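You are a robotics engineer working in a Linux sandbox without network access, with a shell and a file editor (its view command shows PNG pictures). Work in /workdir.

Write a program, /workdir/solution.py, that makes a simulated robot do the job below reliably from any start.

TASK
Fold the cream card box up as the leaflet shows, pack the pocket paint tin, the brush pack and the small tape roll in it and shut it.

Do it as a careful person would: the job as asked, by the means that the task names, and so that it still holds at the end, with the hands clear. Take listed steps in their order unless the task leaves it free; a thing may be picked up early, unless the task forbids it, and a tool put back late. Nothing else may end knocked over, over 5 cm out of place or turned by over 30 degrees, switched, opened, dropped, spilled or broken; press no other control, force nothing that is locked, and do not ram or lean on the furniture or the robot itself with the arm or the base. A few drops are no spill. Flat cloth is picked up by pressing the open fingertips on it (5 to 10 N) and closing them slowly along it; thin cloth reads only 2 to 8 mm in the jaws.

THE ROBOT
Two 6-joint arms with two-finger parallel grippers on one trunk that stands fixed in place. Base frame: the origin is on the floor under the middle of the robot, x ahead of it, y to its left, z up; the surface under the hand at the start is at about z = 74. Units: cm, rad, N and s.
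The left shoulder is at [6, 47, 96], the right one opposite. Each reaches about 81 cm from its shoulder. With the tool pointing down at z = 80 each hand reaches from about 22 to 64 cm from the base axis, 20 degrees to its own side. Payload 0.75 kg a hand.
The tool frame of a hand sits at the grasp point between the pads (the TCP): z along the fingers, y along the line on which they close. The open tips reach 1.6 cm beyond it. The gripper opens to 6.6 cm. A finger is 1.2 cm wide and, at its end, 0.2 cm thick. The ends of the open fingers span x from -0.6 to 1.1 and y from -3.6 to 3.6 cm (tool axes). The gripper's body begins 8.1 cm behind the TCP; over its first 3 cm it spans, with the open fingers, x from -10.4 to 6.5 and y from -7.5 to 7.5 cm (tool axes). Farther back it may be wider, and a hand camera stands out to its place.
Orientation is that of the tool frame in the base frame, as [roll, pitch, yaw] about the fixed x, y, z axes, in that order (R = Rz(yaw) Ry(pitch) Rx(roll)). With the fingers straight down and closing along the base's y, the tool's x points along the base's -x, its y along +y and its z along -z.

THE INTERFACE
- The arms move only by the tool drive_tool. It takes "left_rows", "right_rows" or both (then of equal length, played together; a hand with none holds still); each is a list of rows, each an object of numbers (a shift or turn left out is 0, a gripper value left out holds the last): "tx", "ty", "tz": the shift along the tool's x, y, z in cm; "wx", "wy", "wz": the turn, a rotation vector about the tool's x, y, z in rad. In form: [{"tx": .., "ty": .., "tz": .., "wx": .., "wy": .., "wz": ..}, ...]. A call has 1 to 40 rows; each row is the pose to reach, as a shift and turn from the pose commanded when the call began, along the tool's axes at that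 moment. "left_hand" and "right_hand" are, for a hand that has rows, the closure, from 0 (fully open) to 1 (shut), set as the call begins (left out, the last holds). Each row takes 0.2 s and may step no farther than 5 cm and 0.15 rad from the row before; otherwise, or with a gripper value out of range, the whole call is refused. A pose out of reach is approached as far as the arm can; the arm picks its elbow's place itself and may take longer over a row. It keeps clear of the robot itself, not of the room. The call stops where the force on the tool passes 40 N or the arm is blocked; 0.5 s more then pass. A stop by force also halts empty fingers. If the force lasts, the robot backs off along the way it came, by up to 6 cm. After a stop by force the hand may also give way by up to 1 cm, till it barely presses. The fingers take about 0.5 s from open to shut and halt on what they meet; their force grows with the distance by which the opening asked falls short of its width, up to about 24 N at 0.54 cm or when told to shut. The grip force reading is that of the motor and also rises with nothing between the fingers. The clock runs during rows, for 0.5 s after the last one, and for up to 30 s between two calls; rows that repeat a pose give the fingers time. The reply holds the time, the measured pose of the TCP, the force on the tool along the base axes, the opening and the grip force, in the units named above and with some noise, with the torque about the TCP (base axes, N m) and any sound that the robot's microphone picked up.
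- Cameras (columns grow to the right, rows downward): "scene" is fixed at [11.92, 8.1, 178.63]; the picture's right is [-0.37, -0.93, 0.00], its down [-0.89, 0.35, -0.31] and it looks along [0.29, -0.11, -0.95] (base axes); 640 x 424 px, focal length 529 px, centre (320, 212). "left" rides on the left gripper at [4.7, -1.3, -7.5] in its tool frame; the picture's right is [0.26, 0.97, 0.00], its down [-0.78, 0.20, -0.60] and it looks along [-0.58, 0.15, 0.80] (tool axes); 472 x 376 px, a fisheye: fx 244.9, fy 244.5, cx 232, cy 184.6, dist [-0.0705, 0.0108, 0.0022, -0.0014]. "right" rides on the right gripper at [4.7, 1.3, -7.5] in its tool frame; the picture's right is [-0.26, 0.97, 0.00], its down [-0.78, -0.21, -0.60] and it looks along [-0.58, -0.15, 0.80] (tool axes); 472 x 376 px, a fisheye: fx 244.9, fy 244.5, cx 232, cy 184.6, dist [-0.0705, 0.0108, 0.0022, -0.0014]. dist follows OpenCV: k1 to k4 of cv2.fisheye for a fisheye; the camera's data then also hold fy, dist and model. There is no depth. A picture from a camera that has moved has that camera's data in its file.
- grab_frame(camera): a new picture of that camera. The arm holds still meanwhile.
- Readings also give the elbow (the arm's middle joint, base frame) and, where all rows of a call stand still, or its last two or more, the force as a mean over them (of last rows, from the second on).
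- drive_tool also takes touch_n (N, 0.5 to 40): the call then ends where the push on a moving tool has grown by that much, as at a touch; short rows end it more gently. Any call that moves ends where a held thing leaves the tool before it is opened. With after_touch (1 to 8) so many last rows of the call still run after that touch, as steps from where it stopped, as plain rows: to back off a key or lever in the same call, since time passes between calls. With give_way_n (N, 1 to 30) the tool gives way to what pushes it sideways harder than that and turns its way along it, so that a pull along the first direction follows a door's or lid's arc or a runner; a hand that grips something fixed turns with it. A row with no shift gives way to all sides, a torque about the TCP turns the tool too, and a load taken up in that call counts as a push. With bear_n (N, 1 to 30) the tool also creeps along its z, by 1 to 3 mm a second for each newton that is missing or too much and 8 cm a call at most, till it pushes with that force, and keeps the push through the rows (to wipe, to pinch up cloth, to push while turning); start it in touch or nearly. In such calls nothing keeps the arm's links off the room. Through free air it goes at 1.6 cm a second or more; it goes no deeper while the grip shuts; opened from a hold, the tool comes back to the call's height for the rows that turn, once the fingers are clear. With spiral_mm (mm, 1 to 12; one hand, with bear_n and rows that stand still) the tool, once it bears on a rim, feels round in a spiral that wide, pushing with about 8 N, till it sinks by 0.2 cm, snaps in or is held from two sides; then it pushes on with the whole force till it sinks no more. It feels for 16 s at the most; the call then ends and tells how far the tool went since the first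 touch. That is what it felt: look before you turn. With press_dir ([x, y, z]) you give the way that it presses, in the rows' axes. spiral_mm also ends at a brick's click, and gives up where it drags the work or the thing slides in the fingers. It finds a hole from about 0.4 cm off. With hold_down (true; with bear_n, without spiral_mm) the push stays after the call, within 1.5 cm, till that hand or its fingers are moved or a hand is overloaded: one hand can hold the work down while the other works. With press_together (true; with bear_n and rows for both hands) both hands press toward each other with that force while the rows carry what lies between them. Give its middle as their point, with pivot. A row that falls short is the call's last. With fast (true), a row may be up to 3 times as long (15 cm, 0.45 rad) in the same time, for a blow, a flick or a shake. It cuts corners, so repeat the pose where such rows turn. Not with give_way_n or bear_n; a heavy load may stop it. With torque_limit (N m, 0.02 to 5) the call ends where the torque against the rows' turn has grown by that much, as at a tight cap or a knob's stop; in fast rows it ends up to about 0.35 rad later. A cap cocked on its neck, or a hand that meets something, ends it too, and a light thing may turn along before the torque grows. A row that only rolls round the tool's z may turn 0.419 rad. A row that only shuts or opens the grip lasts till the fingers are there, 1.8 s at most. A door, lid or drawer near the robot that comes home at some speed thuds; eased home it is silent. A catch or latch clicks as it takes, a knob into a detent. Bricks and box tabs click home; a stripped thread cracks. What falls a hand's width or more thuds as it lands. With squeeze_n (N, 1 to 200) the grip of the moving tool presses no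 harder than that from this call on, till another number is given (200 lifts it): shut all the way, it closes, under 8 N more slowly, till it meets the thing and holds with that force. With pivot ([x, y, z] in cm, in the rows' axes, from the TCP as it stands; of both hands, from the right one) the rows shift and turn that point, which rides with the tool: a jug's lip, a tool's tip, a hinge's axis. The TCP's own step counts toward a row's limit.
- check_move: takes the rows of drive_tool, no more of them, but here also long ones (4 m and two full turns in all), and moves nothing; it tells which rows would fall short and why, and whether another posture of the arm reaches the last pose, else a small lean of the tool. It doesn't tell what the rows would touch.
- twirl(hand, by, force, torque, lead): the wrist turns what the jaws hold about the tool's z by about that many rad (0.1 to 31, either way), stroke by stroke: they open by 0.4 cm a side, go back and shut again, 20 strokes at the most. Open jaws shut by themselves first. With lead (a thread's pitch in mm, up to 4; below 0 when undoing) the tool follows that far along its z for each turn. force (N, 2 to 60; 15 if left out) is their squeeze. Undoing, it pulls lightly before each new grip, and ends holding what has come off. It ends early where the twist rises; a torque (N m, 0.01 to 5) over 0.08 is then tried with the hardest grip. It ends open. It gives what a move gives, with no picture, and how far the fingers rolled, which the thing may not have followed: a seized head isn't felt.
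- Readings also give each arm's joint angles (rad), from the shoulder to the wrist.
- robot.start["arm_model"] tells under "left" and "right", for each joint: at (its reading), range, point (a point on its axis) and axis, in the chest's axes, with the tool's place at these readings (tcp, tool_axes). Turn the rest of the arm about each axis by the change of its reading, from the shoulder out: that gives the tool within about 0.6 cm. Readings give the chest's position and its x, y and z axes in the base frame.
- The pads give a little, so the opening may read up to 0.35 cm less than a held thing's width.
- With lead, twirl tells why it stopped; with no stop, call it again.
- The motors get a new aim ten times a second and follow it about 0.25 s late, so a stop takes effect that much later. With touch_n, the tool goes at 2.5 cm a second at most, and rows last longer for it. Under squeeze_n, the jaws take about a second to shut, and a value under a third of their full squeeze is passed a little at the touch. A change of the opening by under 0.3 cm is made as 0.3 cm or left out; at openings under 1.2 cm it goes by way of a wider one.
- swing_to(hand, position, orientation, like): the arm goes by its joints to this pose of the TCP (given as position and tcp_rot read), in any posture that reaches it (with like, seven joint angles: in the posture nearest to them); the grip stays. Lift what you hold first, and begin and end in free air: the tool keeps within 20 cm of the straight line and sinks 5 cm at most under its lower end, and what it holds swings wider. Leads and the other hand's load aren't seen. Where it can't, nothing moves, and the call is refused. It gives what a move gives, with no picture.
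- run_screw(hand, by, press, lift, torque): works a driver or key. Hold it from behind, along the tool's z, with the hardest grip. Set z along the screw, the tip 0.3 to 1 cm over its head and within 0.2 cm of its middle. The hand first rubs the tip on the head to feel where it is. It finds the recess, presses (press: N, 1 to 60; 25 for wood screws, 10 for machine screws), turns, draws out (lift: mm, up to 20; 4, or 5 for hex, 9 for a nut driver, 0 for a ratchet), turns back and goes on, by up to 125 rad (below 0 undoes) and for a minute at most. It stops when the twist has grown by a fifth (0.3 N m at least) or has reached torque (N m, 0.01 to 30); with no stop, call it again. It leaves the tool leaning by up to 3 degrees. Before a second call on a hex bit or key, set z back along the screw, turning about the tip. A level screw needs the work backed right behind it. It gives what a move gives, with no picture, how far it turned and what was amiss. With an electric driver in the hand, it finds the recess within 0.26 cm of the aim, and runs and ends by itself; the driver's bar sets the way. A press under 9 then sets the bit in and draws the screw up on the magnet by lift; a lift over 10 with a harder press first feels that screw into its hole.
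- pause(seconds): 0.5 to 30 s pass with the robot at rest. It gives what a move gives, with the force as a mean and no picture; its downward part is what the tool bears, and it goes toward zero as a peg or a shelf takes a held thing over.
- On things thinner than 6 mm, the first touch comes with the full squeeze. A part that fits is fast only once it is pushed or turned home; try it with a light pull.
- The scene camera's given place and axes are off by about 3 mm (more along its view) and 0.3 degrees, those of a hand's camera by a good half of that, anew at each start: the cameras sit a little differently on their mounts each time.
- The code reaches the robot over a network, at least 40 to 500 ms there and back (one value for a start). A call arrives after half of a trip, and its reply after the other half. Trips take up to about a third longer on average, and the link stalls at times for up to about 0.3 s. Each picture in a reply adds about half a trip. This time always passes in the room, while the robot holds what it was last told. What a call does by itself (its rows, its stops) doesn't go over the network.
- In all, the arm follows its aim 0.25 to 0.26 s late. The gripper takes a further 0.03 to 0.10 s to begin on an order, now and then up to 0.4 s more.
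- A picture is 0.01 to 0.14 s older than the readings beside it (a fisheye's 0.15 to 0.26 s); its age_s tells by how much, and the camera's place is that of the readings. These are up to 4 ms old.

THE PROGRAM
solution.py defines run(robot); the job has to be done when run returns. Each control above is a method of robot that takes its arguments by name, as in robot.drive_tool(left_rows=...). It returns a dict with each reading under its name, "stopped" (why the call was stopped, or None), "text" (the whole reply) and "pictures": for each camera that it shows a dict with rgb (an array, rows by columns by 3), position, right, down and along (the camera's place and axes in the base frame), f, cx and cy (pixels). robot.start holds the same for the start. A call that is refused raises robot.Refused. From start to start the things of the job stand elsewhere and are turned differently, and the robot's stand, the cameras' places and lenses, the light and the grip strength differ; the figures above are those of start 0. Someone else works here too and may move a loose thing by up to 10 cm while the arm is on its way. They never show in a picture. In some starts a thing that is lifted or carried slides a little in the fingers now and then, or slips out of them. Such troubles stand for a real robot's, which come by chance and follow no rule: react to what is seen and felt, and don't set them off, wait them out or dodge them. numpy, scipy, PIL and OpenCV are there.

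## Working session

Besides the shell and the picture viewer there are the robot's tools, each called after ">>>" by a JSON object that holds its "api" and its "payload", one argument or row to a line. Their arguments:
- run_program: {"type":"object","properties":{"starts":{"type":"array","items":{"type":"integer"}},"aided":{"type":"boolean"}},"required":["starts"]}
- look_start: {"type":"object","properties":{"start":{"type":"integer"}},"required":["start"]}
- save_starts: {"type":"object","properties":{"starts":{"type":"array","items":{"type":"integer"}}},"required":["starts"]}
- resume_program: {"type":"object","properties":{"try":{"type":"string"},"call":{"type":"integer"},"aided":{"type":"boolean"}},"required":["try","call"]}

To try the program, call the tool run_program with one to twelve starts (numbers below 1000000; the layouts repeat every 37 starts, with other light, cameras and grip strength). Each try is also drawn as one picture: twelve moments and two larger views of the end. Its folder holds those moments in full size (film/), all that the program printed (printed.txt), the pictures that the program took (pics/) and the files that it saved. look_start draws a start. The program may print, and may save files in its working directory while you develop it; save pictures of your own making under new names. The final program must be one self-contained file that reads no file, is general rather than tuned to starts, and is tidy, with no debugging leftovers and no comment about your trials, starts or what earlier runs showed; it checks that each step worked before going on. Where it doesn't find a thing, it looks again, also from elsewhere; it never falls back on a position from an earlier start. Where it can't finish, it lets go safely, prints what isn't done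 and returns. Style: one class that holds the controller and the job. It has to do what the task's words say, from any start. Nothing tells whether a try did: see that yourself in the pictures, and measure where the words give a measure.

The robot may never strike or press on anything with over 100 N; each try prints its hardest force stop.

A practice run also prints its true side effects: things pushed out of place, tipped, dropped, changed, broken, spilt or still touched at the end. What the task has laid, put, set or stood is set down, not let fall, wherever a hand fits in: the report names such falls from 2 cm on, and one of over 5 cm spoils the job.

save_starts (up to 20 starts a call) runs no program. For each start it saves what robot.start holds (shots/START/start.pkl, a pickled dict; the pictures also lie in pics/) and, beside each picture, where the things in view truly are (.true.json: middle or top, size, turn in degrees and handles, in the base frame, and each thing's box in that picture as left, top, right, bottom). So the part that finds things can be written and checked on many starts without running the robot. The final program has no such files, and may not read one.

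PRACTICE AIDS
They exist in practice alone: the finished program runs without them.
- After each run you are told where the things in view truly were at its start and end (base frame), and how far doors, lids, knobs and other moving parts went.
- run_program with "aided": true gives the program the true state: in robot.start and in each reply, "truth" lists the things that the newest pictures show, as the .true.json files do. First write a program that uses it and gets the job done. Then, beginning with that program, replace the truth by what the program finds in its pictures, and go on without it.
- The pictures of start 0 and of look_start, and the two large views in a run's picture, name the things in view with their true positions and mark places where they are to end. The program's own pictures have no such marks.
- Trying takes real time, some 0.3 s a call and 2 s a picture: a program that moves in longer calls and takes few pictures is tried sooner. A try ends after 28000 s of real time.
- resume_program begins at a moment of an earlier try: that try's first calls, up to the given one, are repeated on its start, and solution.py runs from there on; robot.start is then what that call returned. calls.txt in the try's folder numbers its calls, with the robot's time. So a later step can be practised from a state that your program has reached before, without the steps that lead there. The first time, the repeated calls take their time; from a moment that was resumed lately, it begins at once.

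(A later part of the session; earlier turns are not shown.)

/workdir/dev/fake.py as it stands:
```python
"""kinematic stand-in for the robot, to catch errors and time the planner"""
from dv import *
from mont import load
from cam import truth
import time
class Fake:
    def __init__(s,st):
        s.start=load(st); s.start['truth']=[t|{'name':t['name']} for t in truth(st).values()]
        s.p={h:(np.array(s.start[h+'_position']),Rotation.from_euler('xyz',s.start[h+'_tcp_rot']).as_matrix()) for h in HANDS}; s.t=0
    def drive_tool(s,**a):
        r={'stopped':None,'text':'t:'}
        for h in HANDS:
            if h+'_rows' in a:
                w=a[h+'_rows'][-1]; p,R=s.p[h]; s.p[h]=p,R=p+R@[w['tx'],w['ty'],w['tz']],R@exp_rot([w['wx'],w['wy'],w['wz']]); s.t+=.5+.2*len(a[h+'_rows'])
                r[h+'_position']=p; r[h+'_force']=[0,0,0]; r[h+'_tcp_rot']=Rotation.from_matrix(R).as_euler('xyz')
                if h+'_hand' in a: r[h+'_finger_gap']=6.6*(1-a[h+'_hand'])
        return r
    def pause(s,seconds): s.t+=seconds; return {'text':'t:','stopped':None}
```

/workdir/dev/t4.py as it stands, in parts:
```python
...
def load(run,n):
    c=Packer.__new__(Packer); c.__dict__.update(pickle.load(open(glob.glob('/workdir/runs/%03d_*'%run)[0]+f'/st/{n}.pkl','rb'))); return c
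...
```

```bash
cd /workdir/dev; sed 's/np.float64//g; s/\.0\b//g' ../runs/050_start16/log.txt | awk '/^#[0-9]/{n=substr($1,2)+0} n>=536&&n<=566' | cut -c1-190;  sed 's/np.float64//g; s/\.0\b//g' ../runs/050_start2/log.txt | awk '/^#[0-9]/{n=substr($1,2)+0} n>=742&&n<=778' | cut -c1-190
```

```text
#536  r -0,-10.8,6.3 e-0,-0.1,0 F-7,-10,3 g4.4 | 
#537  r 0.2,-7.2,5.2 e0.2,-0.1,0.9 F-9,-16,9 g4.4 | fr=74 rim=34 nf=89 ff=88
#538  r -0.1,-7.1,3.2 e-0.1,-0.4,-0.3 F-4,-8,6 g3.8 | fr=82 F=90 rim=37 in=96 ff=89
#539  r -0.2,-7.2,2.2 e-0.2,-0.5,-0.6 F-7,-12,4 g3.8 | fr=86 rim=42 nf=90 in=105
#540  r -0.2,-7.4,1.8 e-0.2,-0.5,-0.6 F-8,-12,4 g3.2 | fr=88 rim=45 in=111 ff=90
#541  r -0.1,-7.7,1.6 e-0.1,-0.6,-0.6 F-9,-12,3 g2.6 | fr=90 rim=48 in=119
#542  r -0.1,-7.9,1.5 e-0.1,-0.5,-0.5 F-9,-10,2 g2 | fr=91 rim=52 in=123
#543  r -0.2,-7.8,1 e-0.2,-0,-0.3 F4,6,2 g1.9 | fr=90 in=121
#544  r -0.3,-7.7,1.2 e-0.3,0.1,-0.1 F-4,-3,-3 g0.8 | fr=91 rim=58 B=36.9,8.3,0.1/1/0
#545  r -0.3,-7.7,1.2 e-0.3,0.1,-0.1 F1,5,-2 g0.8 | fr=90 bk=1 rim=59 B=36.9,8.3,0.1/1/1
    pinch 0.84
#546  l -0.1,5.6,1.2 e-0.1,0.1,-0.2 F2,-1,-4 g0 | bk=0 in=120 B=36.9,8.2,0.2/1/0
#547  l 7.8,-7.1,8.3 e0.8,0.7,0 F-5,8,4 g0 | bk=-1 rim=60 B=37.4,8.1,0.6/1/0
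#548  l 7.2,-7.6,6.2 e0.2,0.2,-0.2 F1,-0,5 g0 | B=37.3,8.2,0.6/1/0
#549  l 7.4,-7.7,5.6 e0.4,0.2,0.3 F-8,9,18 g0 | in=119 B=37.3,8.2,0.8/0/4
#550 wait | rim=61
#551  l 7.5,-7.8,5.6 e0.5,0.1,0.3 F-13,11,25 g0 | rim=62 in=118 B=37.3,8.2,0.9/0/4
#552 wait | B=37.4,8.2,0.9/0/4
#553  l 7.5,-7.9,5.7 e0.5,0.1,0.4 F-8,9,33 g0 | rim=63 in=117 B=37.4,8.2,0.9/0/5
#554 wait | rim=64 in=116 B=37.4,8.1,0.9/0/5
#555  r 0.2,-7.8,1.3 e0.2,-0.1,0 F-3,-9,2 g0.8 | rim=65 in=115 B=37.5,8.2,0.5/0/2
#556  l 7.3,-7.9,5.5 e0.3,0.1,0.2 F-8,7,32 g0 | rim=66 in=114 B=37.5,8.1,0.3/0/1
#557 wait | rim=67 in=112 B=37.5,8.1,0.2/0/1
#558  r 0.2,-7.9,1.1 e0.2,-0.2,-0.2 F6,6,-7 g0.8 | rim=68 B=37.5,8,0.2/0/1
#559  l 7.2,-8,5.6 e0.2,-0,0.3 F2,-0,1 g0 | bk=-0 B=37.8,7.9,0.1/0/0 stopped in row 6 (left hand): the force on the tool passed its limit at 44 N (the readings are from after the stop); the 
    BACK OFF stopped in row 6 (left hand): the force on the tool passed its limit at 44 N (the readings are from after the stop); the commanded pose is now the measured one
#560  r 0.3,-7.6,1.8 e-0.2,0.5,0.4 F6,10,-5 g6.6 | fr=69 rim=37 nf=89 in=84 ff=88 B=37.7,7.2,0.1/0/0
#561  r -0.4,-8.5,6.3 e-0.9,-0.4,-2.1 F2,4,-15 g6.6 | fr=61 rim=38 in=83 B=37.8,7.2,0.1/0/0
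#562  l 7.8,-8.3,7 e0.6,-0.3,1.2 F5,-2,1 g0 | fr=52 nf=88 in=80 ff=87
#563  l 8.5,-6.4,12.2 e0.3,-0.2,0.1 F-2,1,-5 g0 | 
#564 SURVEY r -2.4,-34.6,24.8 e-0,0.3,0.1 F7,6,1 g6.6 | 
#565  r -7.6,-33.9,20.2 e-0.1,0.2,0.2 F0,-0,3 g6.6 | 
#566 wait | 
    gauge right [-0.14  0.12  0.06  1.1  -0.09  0.21]
#742  pic right | 
#743  r -1.7,-10.2,6 e-0.2,0.1,0 F-8,-8,3 g4.4 | 
#744  r -1.4,-7.2,3.9 e0.1,-0.1,0 F-9,-11,3 g4.4 | fr=75 F=92 rim=40 in=83 ff=92
#745  r -1.8,-7,2.8 e-0.3,-0.4,-0.8 F-3,-4,4 g3.7 | fr=84 rim=41 in=95 ff=89
#746  r -1.8,-6.9,2.1 e-0.3,-0.3,-0.7 F-8,-9,3 g3.5 | fr=86 nf=90 rim=45 in=99 ff=90
#747  r -1.9,-7.2,1.6 e-0.4,-0.3,-0.8 F-10,-10,4 g3.2 | fr=88 rim=48 in=105
#748  r -1.9,-7.5,1.4 e-0.4,-0.3,-0.8 F-10,-10,3 g2.6 | fr=89 rim=51 in=111
#749  r -1.8,-8,1.2 e-0.3,-0.5,-0.8 F-11,-9,2 g1.9 | fr=90 rim=54 in=120
#750  r -1.5,-7.7,1.2 e-0,0.1,-0.1 F3,4,3 g1.9 | rim=53 in=116
#751  r -1.6,-7.9,1 e-0.1,-0.1,-0.3 F13,13,0 g0.8 | fr=91 rim=58 in=121
#752  r -1.6,-7.9,1 e-0.1,-0.1,-0.3 F-1,-3,-2 g0.8 | fr=90 rim=59 in=120 B=37.3,6.4,0.1/8/0
    pinch 0.84
#753  l 0.2,5.5,1.3 e0.2,-0,-0.1 F-0,1,-6 g0 | B=37.1,6.5,0.1/8/0
#754  l 7.3,-7.4,8.3 e0.3,0.2,-0 F-10,9,3 g0 | bk=-1 rim=60 B=37.2,6.7,0.4/8/0
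#755  l 7.3,-7.5,6.4 e0.3,0.2,-0 F1,0,3 g0 | 
#756  l 7.5,-7.8,5.9 e0.5,0,0.6 F-5,8,18 g0 | rim=62 in=118 B=37.4,6.7,0.7/7/3
#757 wait | 
#758  l 7.6,-7.8,5.9 e0.6,-0,0.6 F1,3,27 g0 | 
#759 wait | rim=63 in=117 B=37.5,6.7,0.7/7/3
#760  l 7.7,-7.9,5.8 e0.7,-0,0.5 F9,-6,32 g0 | rim=64 in=116 B=37.5,6.6,0.7/7/3
#761 wait | rim=67 in=113
#762  r -1.6,-7.7,1.2 e-0.1,0,-0.1 F-7,-8,2 g0.8 | bk=-0 rim=68 in=112 B=37.4,6.5,0.2/7/1
#763  l 7.5,-7.8,5.7 e0.5,0,0.4 F-4,5,30 g0 | rim=69 in=111
#764 wait | B=37.4,6.5,0.1/7/1
#765  r -1.6,-7.8,1.2 e-0.1,-0.1,-0.1 F-5,-6,-8 g0.8 | B=37.4,6.4,0.2/7/1
#766  l 7.6,-7.8,5.7 e0.6,-0,0.4 F-2,3,34 g0 | bk=1 rim=70 in=110 B=37.4,6.4,0.3/7/2
#767 wait | B=37.5,6.4,0.3/7/2
#768  r -1.5,-7.8,1.2 e-0,-0,-0.1 F8,8,-6 g0.8 | bk=0 B=37.5,6.5,0.3/7/1
#769  l 7.6,-7.8,5.7 e0.6,0,0.4 F9,-6,39 g0 | 
#770 wait | 
#771  r -1.5,-7.8,1.2 e-0,-0,-0.1 F5,7,-6 g0.8 | B=37.5,6.4,0.3/7/1
#772  l 7.6,-7.8,5.7 e0.6,0,0.4 F5,-4,38 g0 | 
#773 wait | 
#774  l 7.3,-5.7,8.1 e0.3,0.1,-0.2 F12,-11,-4 g0 | B=37.5,6.5,0.3/7/1
#775  r -1.4,-7.7,1.3 e0.1,0.1,-0 F-8,-9,3 g6.6 | fr=55 nf=89 rim=38 in=81 ff=89 B=37.5,6.3,0.1/8/0
#776  r -1.7,-7.9,7.8 e-0.2,-0.1,-0.5 F-1,0,-6 g6.6 | fr=52 ff=88 B=37.5,6.4,0.1/8/0
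#777 SURVEY l -2.7,33.9,17.2 e-0,0.2,0.2 F6,-5,-0 g0 | 
#778  l -2.7,33.9,17 e-0.1,0.2,-0 F-2,1,1 g6.6 | 
```

```bash
cd /workdir/runs; for d in 0[3-5]*; do [ -f $d/log.txt ] || continue; n=$(grep -n -i 'click' $d/log.txt | head -1 | cut -d: -f1); [ -n "$n" ] && { echo $d; sed 's/np.float64//g; s/\.0\b//g' $d/log.txt | sed -n "$((n-12)),$((n+3))p" | grep -v 'wait | *$' | cut -c1-170; }; done
```

```text
030_start13
047_start13
#500  r -1.2,-7.3,3.1 e0.3,0.4,1.8 F-3,-3,21 g1.7 | rim=30 in=126
#501  r -1.1,-7.6,2.5 e0.4,0.2,1.2 F-7,-8,16 g1.2 | N=87 rim=48 in=124
#502  r -1.1,-7.6,2.2 e0.4,0.2,0.9 F2,1,10 g1.2 | N=88 rim=51 in=122
    pinch 1.23
#503  l 0.1,5.5,1.4 e0.1,-0,-0 F0,-1,-5 g0 | rim=52
#504  l 7.2,-7.2,8.3 e0.2,0.3,-0 F-7,8,3 g0 | 
#505  l 7.2,-7.3,6.1 e0.2,0.3,-0.1 F3,-2,3 g0 | 
#506  l 7,-7.3,5.3 e0,0.2,0 F-3,6,15 g0 | bk=-1 rim=58 in=118 B=38.2,0.1,0.1/4/1
#507 wait | rim=61 B=38.3,0.1,0.2/3/1
#508  l 7,-7.2,5.2 e0,0.3,-0.1 F-10,11,23 g0 | bk=-0 rim=69 in=111 B=38.3,0.1,0.1/4/0
#509 wait | rim=70 in=110
#510  l 7,-7.2,5.2 e0,0.3,-0.1 F10,-9,30 g0 | rim=71 in=109
#511 wait | N=89 rim=82 in=98 B=38.2,0,0.1/4/0 heard: click, click
#512  r -1.5,-7.7,1.4 e-0,0.1,0.1 F-7,-9,2 g1.3 | rim=91 in=89
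#513  l 7,-7,4.9 e0,0.5,-0.3 F-8,9,28 g0 | N=90 rim=94 in=87
049_start10
#685  r -1.4,-7.6,2.3 e0.1,0.1,-0.2 F-5,-13,4 g1.4 | in=113 rim=57 fr=90 B=39.6,8.6,0/-2/0
#686  r -1.5,-7.6,1.6 e0,0.2,0.3 F-1,-2,5 g1.4 | rim=59
#687  r -1.4,-7.8,1.4 e0.1,-0.1,0.1 F-8,-14,3 g0.9 | in=118 rim=61
#688  r -1.4,-7.8,1.4 e0.1,-0.1,0.1 F-9,-14,4 g0.9 | 
    pinch 0.86
#689  l 0.1,5.6,1 e0.1,0.1,-0.3 F-1,2,-7 g0 | B=39.6,8.6,0.1/-2/0
#690  l 6.4,-7.6,8.4 e0.4,0.1,0.1 F-12,9,2 g0 | B=39.7,8.7,0.1/-2/0
#691  l 6.3,-7.6,6.3 e0.3,0.1,0.1 F1,-0,3 g0 | 
#692  l 6.3,-7.7,5.8 e0.3,0,0.5 F2,1,19 g0 | in=117 rim=62 bk=-1 B=39.7,8.7,0.2/-2/1
#693 wait | rim=63
#694  l 6.3,-7.7,5.7 e0.3,-0,0.4 F-4,4,25 g0 | in=108 rim=72 B=39.8,8.7,0.2/-2/1
#695 wait | in=106 rim=75 B=39.8,8.7,0.1/-2/1
#696  l 6.3,-7.7,5.6 e0.3,0,0.3 F-6,5,31 g0 | in=100 rim=80 bk=-0 B=39.8,8.7,0.1/-2/0 heard: click, click
#698  r -1.4,-7.5,1.4 e0.1,0.3,0.1 F-6,-11,3 g1.3 | in=88 rim=92 B=39.8,8.7,0/-2/0
#699  l 6.3,-7.5,5.4 e0.3,0.2,0.3 F-1,1,30 g0 | in=87 rim=94 B=39.8,8.7,0.1/-2/0
049_start18
#1233  pic left | 
#1234  pic right | 
    STATE N=91 nb=93 nf=90 fr=90 nw=95 F=89 rim=76 fb=95 in=103 flap=67 fw=101 ff=90 B=38.2,-7.2,0/-1/0
    ##### shut_lid 1234
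    == shutting the lid
    best right 0
#1235  r 0.4,-12.1,10.6 e0.4,-0.4,0.1 F-5,-3,3 g4 | 
#1237  pic right | 
#1238  r 0.5,-12,10.6 e0.5,-0.3,0.1 F1,0,3 g0 | 
#1239  r 0.3,-7.3,7 e0.3,-0.4,0.2 F-6,-5,4 g0 | 
#1240  r 0.4,-7.2,5.5 e0.4,-0.3,0.3 F-5,-3,4 g0 | 
#1241  r 0.5,-7.1,5.2 e0.5,-0.2,0.5 F-1,-2,23 g0 | fr=91 rim=84 in=96 heard: click, click
    best left 12
#1242  l -0.3,30.4,6.1 e-0.3,0.1,-0 F1,1,3 g3 | fr=90 rim=88 in=92
#1243  l -0.2,29.2,2.3 e-0.2,0.1,0 F-5,5,4 g3 | rim=89 in=91
049_start5
#708  r 0.3,-7.6,2 e0.3,0.2,0.7 F2,2,8 g1.3 | rim=72 in=99
#709  r 0.4,-7.7,2 e0.4,0,0.7 F-7,-12,7 g0.8 | rim=68 in=112
    pinch 0.84
#710  l 0.1,5.3,1.4 e0.1,-0.2,0 F-0,1,-6 g0 | rim=69 in=111 B=37.3,7.1,0.1/2/0
#711  l 7.3,-7.7,8.4 e0.3,-0.1,0.1 F-10,9,2 g0 | rim=68 in=112 B=37.3,7.2,0.1/2/0
#712  l 7.2,-7.7,6.1 e0.2,-0.1,-0.1 F-3,3,2 g0 | 
#713  l 7.2,-7.8,5.9 e0.2,-0.2,0.6 F-6,8,19 g0 | bk=-1 rim=69 in=111
#715  l 7.3,-7.8,5.8 e0.3,-0.2,0.5 F2,0,27 g0 | rim=70 in=110 B=37.4,7.2,0.1/2/1
#716 wait | rim=72 in=108
#717  l 7.3,-7.8,5.8 e0.3,-0.2,0.5 F-6,6,31 g0 | bk=-0 rim=75 in=105 B=37.4,7.2,0.1/2/0
#718 wait | rim=78 in=102
#719  r 0.4,-7.6,1.9 e0.4,0.2,0.6 F1,-1,6 g0.8 | rim=80 in=100 heard: click, click
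#720  l 7.3,-7.8,5.7 e0.3,-0.1,0.4 F-3,3,32 g0 | rim=81
#721 wait | rim=82 in=99
#722  r 0.2,-7.5,1.7 e0.2,0.3,0.4 F-2,-4,2 g1.4 | rim=94 in=86sed: invalid option -- '7'
Usage: sed [OPTION]... {script-only-if-no-other-script} [input-file]...

  -n, --quiet, --silent
                 suppress automatic printing of pattern space
      --debug
                 annotate program execution
  -e script, --expression=script
                 add the script to the commands to be executed
  -f script-file, --file=script-file
                 add the contents of script-file to the commands to be executed
  --follow-symlinks
                 follow symlinks when processing in place
  -i[SUFFIX], --in-place[=SUFFIX]
                 edit files in place (makes backup if SUFFIX supplied)
  -l N, --line-length=N
                 specify the desired line-wrap length for the 'l' command
  --posix
                 disable all GNU extensions.
  -E, -r, --regexp-extended
                 use extended regular expressions in the script
                 (for portability use POSIX -E).
  -s, --separate
                 consider files as separate rather than as a single,
                 continuous long stream.
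      --sandbox
                 operate in sandbox mode (disable e/r/w commands).
  -u, --unbuffered
                 load minimal amounts of data from the input files and flush
                 the output buffers more often
  -z, --null-data
                 separate lines by NUL characters
      --help     display this help and exit
      --version  output version information and exit

If no -e, --expression, -f, or --file option is given, then the first
non-option argument is taken as the sed script to interpret.  All
remaining arguments are names of input files; if no input files are
specified, then the standard input is read.

GNU sed home page: <https://www.gnu.org/software/sed/>.
General help using GNU software: <https://www.gnu.org/gethelp/>.
```

```bash
cd /workdir/dev; cat t20.py; cat > t26.py <<'E'
import pickle,sys,numpy as np
for run,a,b in (('050_start2',749,776),('049_start10',685,700),('049_start5',707,724),('047_start13',500,514),('050_start1',472,478)):
    print(run)
    for n in range(a,b):
        d=pickle.load(open(f'../runs/{run}/st/{n}.pkl','rb')); l=d['last']; t=d['true']
        print(n,l['t'],'gap',l['right_finger_gap'],'G',l['right_grasp_force'],'rim',t['rim']['now'],'in',t['inner']['now'],'fr',t['front']['now'],'Fl',l['left_force'])
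E
python3 t26.py
```

```text
from fake import *
import os,sys
os.chdir('/tmp')
class R0: pass
def state(run,call):
    st=pickle.load(open(f'/workdir/runs/{run}/st/{call}.pkl','rb')); c=Dev.__new__(Dev); c.__dict__.update(st); c.note=lambda *a:print('    ',*a); return c
if __name__=='__main__':
  for run,call in (('046_start13',222),('046_start10',340),('046_start3',418),('046_start5',512)):
    c=state(run,call); c.box(); print(run,c.O,c.last['t'])
    if run.endswith('13'):
      for name in ('near front ear','far back ear'):
        for tilt in (0,25):
          for a in (-38,0,45,90,130,167):
            p,R=c.straddle_ear(name,a,tilt,1); print(name,tilt,a,c.B.T@(p-R[:,1]*3.3-c.O),c.B.T@(p+R[:,1]*3.3-c.O),c.B.T@R[:,2])
    for name in HINGES:
        if name.endswith(' ear'):
            t=time.time(); to=148 if 'front' in name else 167
            options = [(tilt * .6, [c.straddle_ear(name,a,tilt,flip) for a in np.linspace(-38,to,5)], (tilt, flip)) for tilt in (0, 10, 18, 25, 32) for flip in (1, -1)]
            r=c.team(dict.fromkeys(HANDS, options), 6.6, c.any_spots); print(name,r[1],round(time.time()-t,1))
050_start2
749 1917.1 gap 1.89 G 1.1 rim 53.5 in 120.0 fr 90.3 Fl [-1.6, 1.7, 29.6]
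750 1918.8 gap 1.89 G 0.7 rim 53.2 in 116.3 fr 89.8 Fl [-1.8, 1.3, 29.2]
751 1921.2 gap 0.84 G 17.2 rim 58.1 in 121.3 fr 90.6 Fl [-2.1, 1.5, 29.2]
752 1923.3 gap 0.84 G 17.2 rim 58.9 in 120.5 fr 90.5 Fl [-1.7, 2.2, 30.0]
753 1925.3 gap 0.84 G 17.3 rim 59.3 in 120.1 fr 90.5 Fl [-0.2, 1.0, -6.1]
754 1929.7 gap 0.84 G 17.4 rim 59.6 in 119.9 fr 90.5 Fl [-11.2, 7.8, 2.6]
755 1932.0 gap 0.84 G 17.5 rim 59.6 in 119.9 fr 90.5 Fl [0.6, 0.1, 3.3]
756 1934.2 gap 0.84 G 17.6 rim 61.5 in 118.1 fr 90.4 Fl [-6.5, 7.1, 18.0]
757 1936.3 gap 0.84 G 17.5 rim 61.5 in 118.1 fr 90.4 Fl [-2.8, 5.3, 15.9]
758 1938.5 gap 0.84 G 17.6 rim 61.9 in 117.7 fr 90.4 Fl [0.9, 2.7, 26.6]
759 1940.6 gap 0.84 G 17.7 rim 62.8 in 116.9 fr 90.4 Fl [0.5, 2.3, 27.5]
760 1943.0 gap 0.84 G 17.7 rim 64.2 in 115.5 fr 90.3 Fl [10.1, -4.9, 32.0]
761 1945.0 gap 0.86 G 17.4 rim 67.0 in 113.0 fr 90.1 Fl [8.6, -4.2, 31.1]
762 1947.6 gap 0.84 G 17.8 rim 68.4 in 111.6 fr 90.1 Fl [-5.7, 5.1, 30.2]
763 1949.8 gap 0.84 G 17.3 rim 68.9 in 111.1 fr 90.0 Fl [-4.6, 4.8, 30.1]
764 1951.9 gap 0.84 G 17.9 rim 69.1 in 111.0 fr 90.0 Fl [-5.6, 3.7, 30.3]
765 1954.3 gap 0.84 G 17.9 rim 69.4 in 110.6 fr 90.0 Fl [-2.7, 3.1, 30.2]
766 1956.5 gap 0.84 G 17.4 rim 69.8 in 110.3 fr 90.0 Fl [-2.3, 2.8, 34.0]
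767 1958.5 gap 0.84 G 17.4 rim 69.9 in 110.2 fr 90.0 Fl [-1.9, 1.4, 33.3]
768 1960.9 gap 0.84 G 17.4 rim 69.9 in 110.1 fr 90.0 Fl [-2.0, 1.2, 34.7]
769 1963.2 gap 0.84 G 16.9 rim 70.0 in 110.1 fr 90.0 Fl [9.7, -5.1, 39.1]
770 1965.2 gap 0.84 G 17.8 rim 70.0 in 110.0 fr 90.0 Fl [8.4, -4.5, 38.7]
771 1967.7 gap 0.84 G 17.5 rim 70.1 in 109.9 fr 90.0 Fl [6.6, -4.3, 38.3]
772 1970.0 gap 0.84 G 17.7 rim 70.2 in 109.9 fr 89.9 Fl [6.0, -3.6, 38.3]
773 1972.0 gap 0.84 G 16.9 rim 70.3 in 109.8 fr 89.9 Fl [5.3, -2.6, 37.8]
774 1974.6 gap 0.84 G 17.8 rim 69.5 in 110.5 fr 90.0 Fl [13.3, -9.2, -4.4]
775 1977.1 gap 6.56 G 0.0 rim 37.7 in 81.0 fr 55.2 Fl [12.1, -8.1, -4.2]
049_start10
685 1372.8 gap 1.38 G 1.4 rim 57.2 in 112.9 fr 89.6 Fl [-8.7, 9.1, 28.1]
686 1374.4 gap 1.4 G 1.9 rim 59.1 in 112.7 fr 89.7 Fl [-7.6, 7.4, 29.1]
687 1376.5 gap 0.86 G 11.2 rim 61.2 in 118.3 fr 90.5 Fl [-5.9, 8.2, 28.9]
688 1378.1 gap 0.86 G 10.9 rim 61.2 in 118.3 fr 90.5 Fl [-6.0, 8.2, 28.8]
689 1379.8 gap 0.86 G 11.2 rim 61.2 in 118.3 fr 90.5 Fl [-1.1, 1.8, -6.8]
690 1387.9 gap 0.86 G 11.1 rim 61.1 in 118.4 fr 90.5 Fl [-11.9, 9.8, 2.2]
691 1389.6 gap 0.86 G 11.6 rim 61.1 in 118.4 fr 90.5 Fl [1.2, -0.1, 3.0]
692 1391.4 gap 0.86 G 11.2 rim 62.2 in 117.4 fr 90.4 Fl [1.8, 0.9, 18.9]
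693 1393.0 gap 0.86 G 11.3 rim 63.1 in 116.6 fr 90.4 Fl [-0.6, 3.0, 18.3]
694 1394.9 gap 0.86 G 11.6 rim 72.4 in 107.8 fr 89.9 Fl [-3.5, 3.7, 24.9]
695 1396.5 gap 0.86 G 11.7 rim 74.6 in 105.6 fr 89.8 Fl [-1.9, 3.7, 25.4]
696 1398.5 gap 0.88 G 11.7 rim 80.3 in 100.1 fr 89.6 Fl [-6.3, 5.1, 31.3]
697 1400.1 gap 0.88 G 11.5 rim 80.4 in 100.1 fr 89.8 Fl [-4.9, 4.5, 31.4]
698 1402.2 gap 1.27 G 0.2 rim 92.4 in 88.1 fr 90.5 Fl [-0.3, 0.9, 28.5]
699 1404.1 gap 1.3 G 0.4 rim 93.9 in 86.6 fr 90.5 Fl [-0.9, 1.0, 30.4]
049_start5
707 1428.7 gap 1.5 G 3.9 rim 73.1 in 96.1 fr 90.3 Fl [0.2, 2.8, 27.2]
708 1431.0 gap 1.33 G 9.7 rim 72.4 in 99.4 fr 89.5 Fl [-0.2, 2.0, 27.3]
709 1433.3 gap 0.84 G 22.0 rim 68.4 in 111.6 fr 90.4 Fl [-0.4, 2.7, 28.0]
710 1435.2 gap 0.84 G 22.4 rim 68.6 in 111.4 fr 90.1 Fl [-0.3, 1.3, -5.6]
711 1443.6 gap 0.84 G 22.0 rim 68.5 in 111.5 fr 90.1 Fl [-10.3, 9.0, 2.2]
712 1445.4 gap 0.84 G 22.1 rim 68.5 in 111.5 fr 90.1 Fl [-3.2, 3.3, 2.3]
713 1447.3 gap 0.84 G 22.0 rim 69.2 in 110.9 fr 90.0 Fl [-6.4, 7.7, 18.9]
714 1449.1 gap 0.84 G 21.8 rim 69.3 in 110.7 fr 90.0 Fl [-6.8, 6.9, 17.2]
715 1451.1 gap 0.84 G 22.1 rim 70.4 in 109.7 fr 90.0 Fl [2.0, 0.3, 27.2]
716 1452.9 gap 0.84 G 22.3 rim 72.4 in 107.8 fr 89.9 Fl [1.7, 1.0, 26.9]
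717 1454.9 gap 0.84 G 22.4 rim 75.3 in 105.0 fr 89.8 Fl [-6.4, 6.0, 31.3]
718 1456.7 gap 0.84 G 21.8 rim 78.0 in 102.4 fr 89.7 Fl [-3.3, 4.1, 31.6]
719 1458.9 gap 0.84 G 22.7 rim 80.3 in 100.1 fr 89.7 Fl [-3.5, 3.1, 31.3]
720 1460.9 gap 0.84 G 22.8 rim 81.0 in 99.5 fr 89.7 Fl [-2.8, 2.6, 31.6]
721 1462.6 gap 0.84 G 22.4 rim 81.6 in 98.8 fr 89.7 Fl [-2.1, 2.3, 31.2]
722 1464.9 gap 1.36 G 0.0 rim 94.5 in 86.0 fr 90.0 Fl [-1.0, 2.4, 31.3]
723 1466.9 gap 1.36 G 0.1 rim 94.7 in 85.8 fr 89.9 Fl [2.1, 0.1, 31.8]
047_start13
500 1124.1 gap 1.73 G 10.3 rim 29.8 in 126.0 fr 90.5 Fl [-0.8, 0.2, 27.2]
501 1126.6 gap 1.18 G 9.2 rim 47.8 in 123.8 fr 90.5 Fl [-1.4, -0.1, 28.2]
502 1128.6 gap 1.23 G 4.2 rim 50.8 in 121.8 fr 90.5 Fl [-0.9, -0.2, 29.2]
503 1130.6 gap 1.2 G 3.5 rim 51.5 in 121.8 fr 90.5 Fl [0.5, -0.5, -5.4]
504 1134.7 gap 1.18 G 2.3 rim 52.3 in 121.8 fr 90.5 Fl [-7.6, 7.7, 3.1]
505 1136.6 gap 1.18 G 2.6 rim 52.5 in 121.7 fr 90.5 Fl [2.9, -1.8, 2.8]
506 1138.8 gap 1.12 G 1.3 rim 58.2 in 118.3 fr 90.3 Fl [-3.8, 6.0, 15.4]
507 1140.8 gap 0.9 G 5.7 rim 61.0 in 118.5 fr 90.5 Fl [-3.3, 4.5, 16.1]
508 1143.4 gap 0.9 G 3.3 rim 68.9 in 111.0 fr 90.0 Fl [-10.5, 9.9, 23.1]
509 1145.3 gap 0.9 G 3.5 rim 70.0 in 110.0 fr 90.0 Fl [-9.3, 9.3, 23.5]
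510 1147.5 gap 0.9 G 3.5 rim 71.0 in 109.1 fr 89.9 Fl [10.5, -8.7, 29.6]
511 1149.5 gap 0.93 G 3.8 rim 82.1 in 98.3 fr 89.9 Fl [7.8, -5.1, 28.4]
512 1151.8 gap 1.32 G 0.0 rim 91.2 in 89.4 fr 90.3 Fl [5.4, -3.2, 27.8]
513 1154.0 gap 1.32 G 0.1 rim 93.9 in 86.7 fr 90.5 Fl [-8.7, 8.7, 27.6]
050_start1
472 1013.1 gap 2.6 G 1.6 rim 98.0 in 60.0 fr 88.8 Fl [1.3, -0.5, 29.0]
473 1015.0 gap 2.09 G 6.0 rim 97.2 in 61.7 fr 88.8 Fl [0.8, -0.9, 29.1]
474 1016.8 gap 2.09 G 9.1 rim 97.1 in 61.8 fr 88.8 Fl [1.9, -0.9, 27.4]
475 1018.8 gap 2.09 G 9.7 rim 97.0 in 62.0 fr 88.8 Fl [0.7, -0.7, 29.2]
476 1020.5 gap 2.13 G 4.7 rim 96.9 in 62.1 fr 88.8 Fl [0.4, -0.4, 28.2]
477 1022.6 gap 6.59 G 0.1 rim 84.8 in 48.7 fr 86.3 Fl [0.1, -1.4, 29.5]
```

```bash
cd /workdir/dev; for a in "050_start1 372 411" "050_start10 412 449" "049_start10 459 500" "050_start16 367 404"; do W=120 ./lq $a | grep -v -e team -e '==' -e STATE | sed 's/B=[^ ]*//; s/ n[fb]=[-0-9]*//g; s/ f[fb]=[-0-9]*//g' | grep -v '| *$'; done
```

```text
/workdir/runs/050_start1
    ##### fold_front 372
    inner 0 0 [10]
#389  r 0.2,-14.7,2.2 e0.3,0,0.1 F-5,-23,-2 g6.6 | in=10 rim=10 
#390 wait | in=14 rim=13 
#391  r 0.4,-13.7,3.9 e0.5,0.5,0.9 F-2,-16,2 g6.6 | in=27 rim=15
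#392 wait | in=38 rim=13
#393  r -0.2,-12.1,5 e-0.1,1.4,1.1 F-3,-3,-3 g6.6 | in=16 rim=-1
#400  r 0.2,-14.3,3.1 e0.2,-0.4,0 F-7,-13,4 g3.4 | in=40 rim=12 fr=5 
#401  r 0.3,-3.5,6.2 e0.2,0.1,0.9 F-5,-9,10 g3.3 | in=41 N=78 rim=35 fr=96
#402 wait | in=40 N=76 rim=37
#403  r -0,-10.7,7.1 e-0.1,-0,0 F8,10,-3 g3.3 | in=21 rim=18 fr=54 F=77
/workdir/runs/050_start10
    ##### fold_front 412
    inner 0 0 [10]
#429  r -0,-15,1.4 e0.2,-0.2,-0.7 F-3,-24,-6 g6.6 | rim=1 fr=4 
#430 wait | in=10 rim=9 fr=-0 
#431  r 0.1,-13.7,3.8 e0.4,0.7,0.9 F0,-12,-0 g6.6 | in=29 rim=15
#432 wait | in=36 rim=14 fr=4
#433  r -0.4,-12.7,4.2 e-0.2,0.9,0.3 F-5,-12,2 g6.6 | in=32 rim=11 fr=11
#434 wait | in=33
#435  r -0.3,-16.1,3.4 e-0.1,-0,0 F5,9,-4 g6.6 | in=17 rim=1 fr=-0
#440  r 0.2,-14.1,3.1 e0.2,-0.2,0 F-5,-14,3 g3.4 | in=39 rim=13 fr=8
#441  r 0.1,-3.3,6.2 e0,0.3,0.8 F-2,-6,8 g3.3 | rim=36 N=76 fr=97
#442 wait | N=75
#443  r -0,-10.6,7 e-0.1,0.1,-0 F8,12,-3 g3.3 | in=21 rim=18 N=77 fr=55 F=76
#447  l -0.3,5.6,1.2 e-0.2,0.1,-0.2 F-1,0,-6 g0 | fr=54 
/workdir/runs/049_start10
    ##### fold_front 459
    inner 0 0 [10]
#477  r 0.1,-14.8,1.6 e0.3,-0.1,-0.5 F-4,-25,-5 g6.6 | in=2 rim=3 fr=4 
#478 wait | in=12 rim=11 fr=-0 
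#479  r 0.3,-13.1,4.5 e0.5,1.2,1.6 F-2,-12,3 g6.6 | in=37 rim=14
#480 wait | in=43
#481  r -0.6,-12.1,4.4 e-0.5,1.4,0.5 F-6,-9,1 g6.5 | in=20 rim=-1
#488  r 0.3,-13.9,3.2 e0.3,-0,0.2 F-4,-13,3 g3.3 | in=44 rim=11 fr=8 
#489  r 0.3,-3.7,6.4 e0.3,-0.1,1.4 F-6,-13,16 g3.4 | in=74 rim=7 N=77 fr=91 F=77
#490 wait | in=84 rim=12 N=79 F=79
#491  r 0,-10.6,7.1 e-0,0.1,0.1 F7,13,-2 g3.2 | in=46 rim=1 fr=51 F=80
/workdir/runs/050_start16
    ##### fold_front 367
    inner 0 0 [10]
#384  r 0.2,-14.9,1.6 e0.2,-0.1,-0.6 F-3,-22,-6 g6.6 | rim=6 in=6 
#385 wait | rim=9 in=9 
#386  r 0.3,-14.1,3.5 e0.4,0.3,0.4 F-3,-17,1 g6.6 | rim=15 in=21 
#387 wait | rim=13 in=39
#388  r 0.2,-12.8,4.8 e0.3,0.7,0.7 F-5,-16,6 g6.6 | rim=12 in=45
#389 wait | in=46
#390  r 0,-16.1,3.6 e0,0,0 F6,10,-4 g6.6 | fr=1 rim=-0 in=22 
#394  r -0,-17.9,1.2 e-0,-0.1,0.1 F1,2,3 g3.3 | fr=0 in=21
#395  r 0.3,-14.1,3.2 e0.3,-0.2,0.1 F-5,-14,3 g3.3 | fr=4 rim=11 in=46
#396  r 0.3,-3.3,6.7 e0.2,0.3,1.4 F-8,-15,12 g3.3 | fr=92 N=77 F=77 rim=14 in=63 
#397 wait | N=78 F=78 in=70
#398  r -0,-10.7,7 e-0.1,0,-0.1 F8,12,-3 g3.3 | fr=52 rim=2 in=38
#402  l -0.5,5.6,1.2 e-0.4,0.1,-0.2 F2,-2,-6 g0 | fr=51 rim=1 
#403 SURVEY l -3.4,-1.6,24.4 e0.3,-0.1,0.3 F0,1,-4 g6.6 | in=37
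```

```bash
cd /workdir/dev; for a in "050_start1 497 506" "050_start10 540 552" "050_start12 512 526" "050_start16 488 502" "050_start5 570 590"; do W=150 ./lq $a | grep -v -e team -e '==' -e STATE | sed 's/ n[fb]=[-0-9]*//g; s/ f[fb]=[-0-9]*//g' | grep -v '| *$'; done
```

```text
/workdir/runs/050_start1
#499  r -0,-7.9,5.3 e-0,-0.2,-0 F-8,-10,2 g4.4 | in=36 rim=65 fr=72
#500  r -0,-6.6,5.5 e-0,0.2,0.4 F-7,-10,13 g3.4 | in=35 rim=73 fr=82
#501  r -0,-6.1,5.6 e-0,0.6,1.2 F-7,-4,18 g3.7 | rim=78 fr=87
#502  r 0,-5.8,5.5 e0,0.9,2 F-9,-6,22 g3.6 | rim=83 fr=90
#503  r 0,-5.7,5.4 e0,1,2.6 F-15,-11,28 g3.7 | rim=96
#504  r 0,-5.9,5.3 e0,1,2.9 F-14,-9,28 g3.2 | rim=97 fr=91
/workdir/runs/050_start10
#544  r 0,-7.6,5.3 e0,0.1,-0.1 F-8,-12,2 g4.4 | in=37 rim=65 fr=74
#545  r 0,-6.5,5.3 e0,0.3,0.2 F-6,-12,11 g3.4 | in=35 rim=57 fr=90
#547  r 0.1,-6.2,5.3 e0.1,0.4,1.7 F-7,-12,25 g3.8 | N=91 fr=91 F=91
#549  r 0.2,-6.4,5.2 e0.2,0.5,2.8 F1,-1,6 g3.2 | B=39.5,8.2,0/-2/0 stopped in row 1 (right hand): the force on the tool passed its limit
    BACK OFF stopped in row 1 (right hand): the force on the tool passed its limit at 40 N (the readings are from after the stop); the commanded pose 
#550  r 0.3,-6.2,5.6 e0.1,0.2,0.1 F4,4,-6 g6.6 | fr=74 B=39.5,8.2,0.1/-1/1
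#551  r 0.2,-6.7,12.7 e0.1,0.2,0.2 F-1,-1,-5 g6.6 | rim=56 fr=55 B=39.5,8.2,0/-1/0
/workdir/runs/050_start12
#517  r -0.2,-8.1,5.7 e-0.2,-0.2,0.1 F-8,-8,2 g4.4 | fr=70 rim=12 in=91
#518  r -0.2,-6.5,5.9 e-0.2,0.3,0.7 F-8,-9,15 g3.3 | fr=90 in=80
#519  r -0.1,-6.3,6 e-0.1,0.4,1.6 F-15,-15,25 g3.7 | fr=91 rim=16
#520  r -0.1,-6.1,5.9 e-0.1,0.5,2.3 F-14,-14,34 g3.7 | N=91 rim=21
#521  r -0.1,-6.2,6 e-0.1,0.5,3.2 F2,0,7 g3.6 | N=92 rim=16 B=37.7,-0.9,0/7/0 stopped in row 4 (right hand): the force on the tool passe
    BACK OFF stopped in row 4 (right hand): the force on the tool passed its limit at 40 N (the readings are from after the stop); the commanded pose 
#522  r 0.1,-6,6.8 e0.1,0.2,0.5 F-2,-2,-5 g6.6 | fr=60 rim=11
#523  r 0,-6.7,13.6 e0.1,0.1,0.3 F-1,-1,-5 g6.6 | fr=52 rim=10
/workdir/runs/050_start16
#489  r -1.4,-7.8,5.3 e0.1,-0.2,0.1 F-7,-13,2 g4.4 | fr=68 rim=20 in=90 B=36.7,8.6,0/1/0
#490  r -1.4,-7.1,5.3 e0.1,-0.2,0.1 F-7,-13,8 g3.3 | fr=83 rim=19 in=84
#491  r -1.4,-6.8,4 e0.1,-0.1,-0.4 F-1,-0,5 g3.6 | rim=22 in=100
#492  r -1.4,-6.7,3.2 e0.1,-0.1,-0.4 F-2,-3,5 g3.6 | fr=82 rim=23 in=108
#493  r -1.4,-7.1,2.4 e0.1,-0.4,-0.4 F-6,-10,3 g3.6 | fr=87 rim=24 in=120
#494  r -1.6,-7.4,1.9 e-0.1,-0.5,-0.6 F-6,-12,4 g3.1 | fr=90 rim=28 in=128
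#495  r -1.6,-7.5,1.8 e-0.1,-0.4,-0.4 F-7,-10,4 g2.6 | fr=91 rim=30 in=132
#496  r -1.6,-7.6,1.7 e-0.1,-0.1,-0.3 F-6,-6,1 g2 | rim=38 in=130 B=36.7,8.5,0/1/0
#497  r -1.7,-7.5,1.4 e-0.2,0.2,0.1 F2,5,4 g2 | rim=40 in=129
#498  r -1.7,-7.5,1.4 e-0.2,0.3,0.1 F-3,-4,3 g1.2 | rim=48 in=126
#499  r -1.7,-7.5,1.3 e-0.2,0.2,0 F-3,-4,1 g1.2 | rim=50 in=124 B=36.6,8.5,0/1/0
    pinch 1.2
#500  l -0.3,5.9,1.4 e-0.3,0.3,0 F1,-1,-6 g0 | rim=52 in=123 B=36.6,8.4,0.1/1/0
#501  l 7.6,-7.4,8.2 e0.6,0.4,-0.1 F-9,11,4 g0 | fr=90 rim=53 B=36.8,8.1,0.1/1/0
#502  l 7.1,-7.7,6.3 e0.1,0.2,-0.1 F3,-1,3 g0 | in=122 B=36.8,8,0.1/1/0
/workdir/runs/050_start5
#573  r 0.6,-8.9,6.2 e0.6,-0.3,0 F-10,-13,3 g4.3 | fr=90 rim=31 in=26 B=37.1,5.1,0/6/0
#574  r 0.5,-7.1,5.6 e0.5,-0,-0.3 F-7,-13,6 g2.7 | fr=91 rim=48 in=35
#575  r 0.4,-6.7,4.9 e0.4,0.1,-0.3 F-8,-13,6 g3.3 | fr=90 rim=59 in=36
#576  r 0.4,-6.6,4.1 e0.4,0.1,-0.3 F-5,-6,7 g3.6 | rim=67 in=41
#577  r 0.5,-6.6,3.5 e0.5,0,-0.1 F-6,-7,7 g3.6 | rim=69 in=50
#578  r 0.2,-6.8,2.6 e0.2,-0.1,-0.2 F-8,-9,6 g3.6 | fr=89 rim=73 in=61
#579  r 0.2,-7.1,2.2 e0.2,-0.2,-0.2 F-8,-7,7 g3.2 | fr=87 rim=81 in=64
#580  r 0.2,-7.4,1.6 e0.2,-0.3,-0.6 F-10,-9,4 g2.6 | fr=89 rim=90 in=69
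#581  r 0.2,-7.4,1.6 e0.2,0.1,-0.4 F-7,-2,1 g2.1 | in=72
#582  r 0.2,-7.4,1.4 e0.2,0.4,0.1 F4,8,8 g2.1 | rim=89 in=73
#583  r 0.2,-7.4,1.5 e0.2,0.3,0.2 F-1,-0,-6 g1.9 | rim=86 in=79 B=37.1,5.1,0.1/6/0
#584  r 0.2,-7.4,1.5 e0.2,0.3,0.2 F-1,-1,-4 g1.9 | rim=84 in=81 B=37.1,5.1,0/6/0
    pinch 1.93
    BACK OFF the double wall is not in the fingers
#585  r 0.4,-7.7,1.6 e0.4,0.1,0 F9,10,-4 g6.6 | fr=55 rim=51 in=45
#586  r 0.3,-7.6,8.5 e0.3,0.1,-0.1 F-0,-1,-5 g6.6 | fr=54
#587  l 0.1,5.6,0.8 e0.1,0.1,0.2 F3,-3,-5 g0 | fr=53 B=37.1,5.1,0.1/6/0
#588  l 0,5.5,2.2 e0,-0,-5.4 F-0,1,-6 g0 |  left hand out of reach, approached as far as the arm can: row 3 (row 3: the arm would meet the other arm; 
#589 SURVEY l 0,5.4,2.2 e-0.7,-25,-22.2 F0,-1,-6 g0 |  left hand out of reach, approached as far as the arm can: row 1 (row 1: the arm would meet the 
    BACK OFF the arm falls short
#590  r 0.3,-7.5,8.8 e0.3,0.2,-0.1 F2,3,-4 g6.6 |  right hand out of reach, approached as far as the arm can: row 1 (row 1: the arm would meet the oth
```

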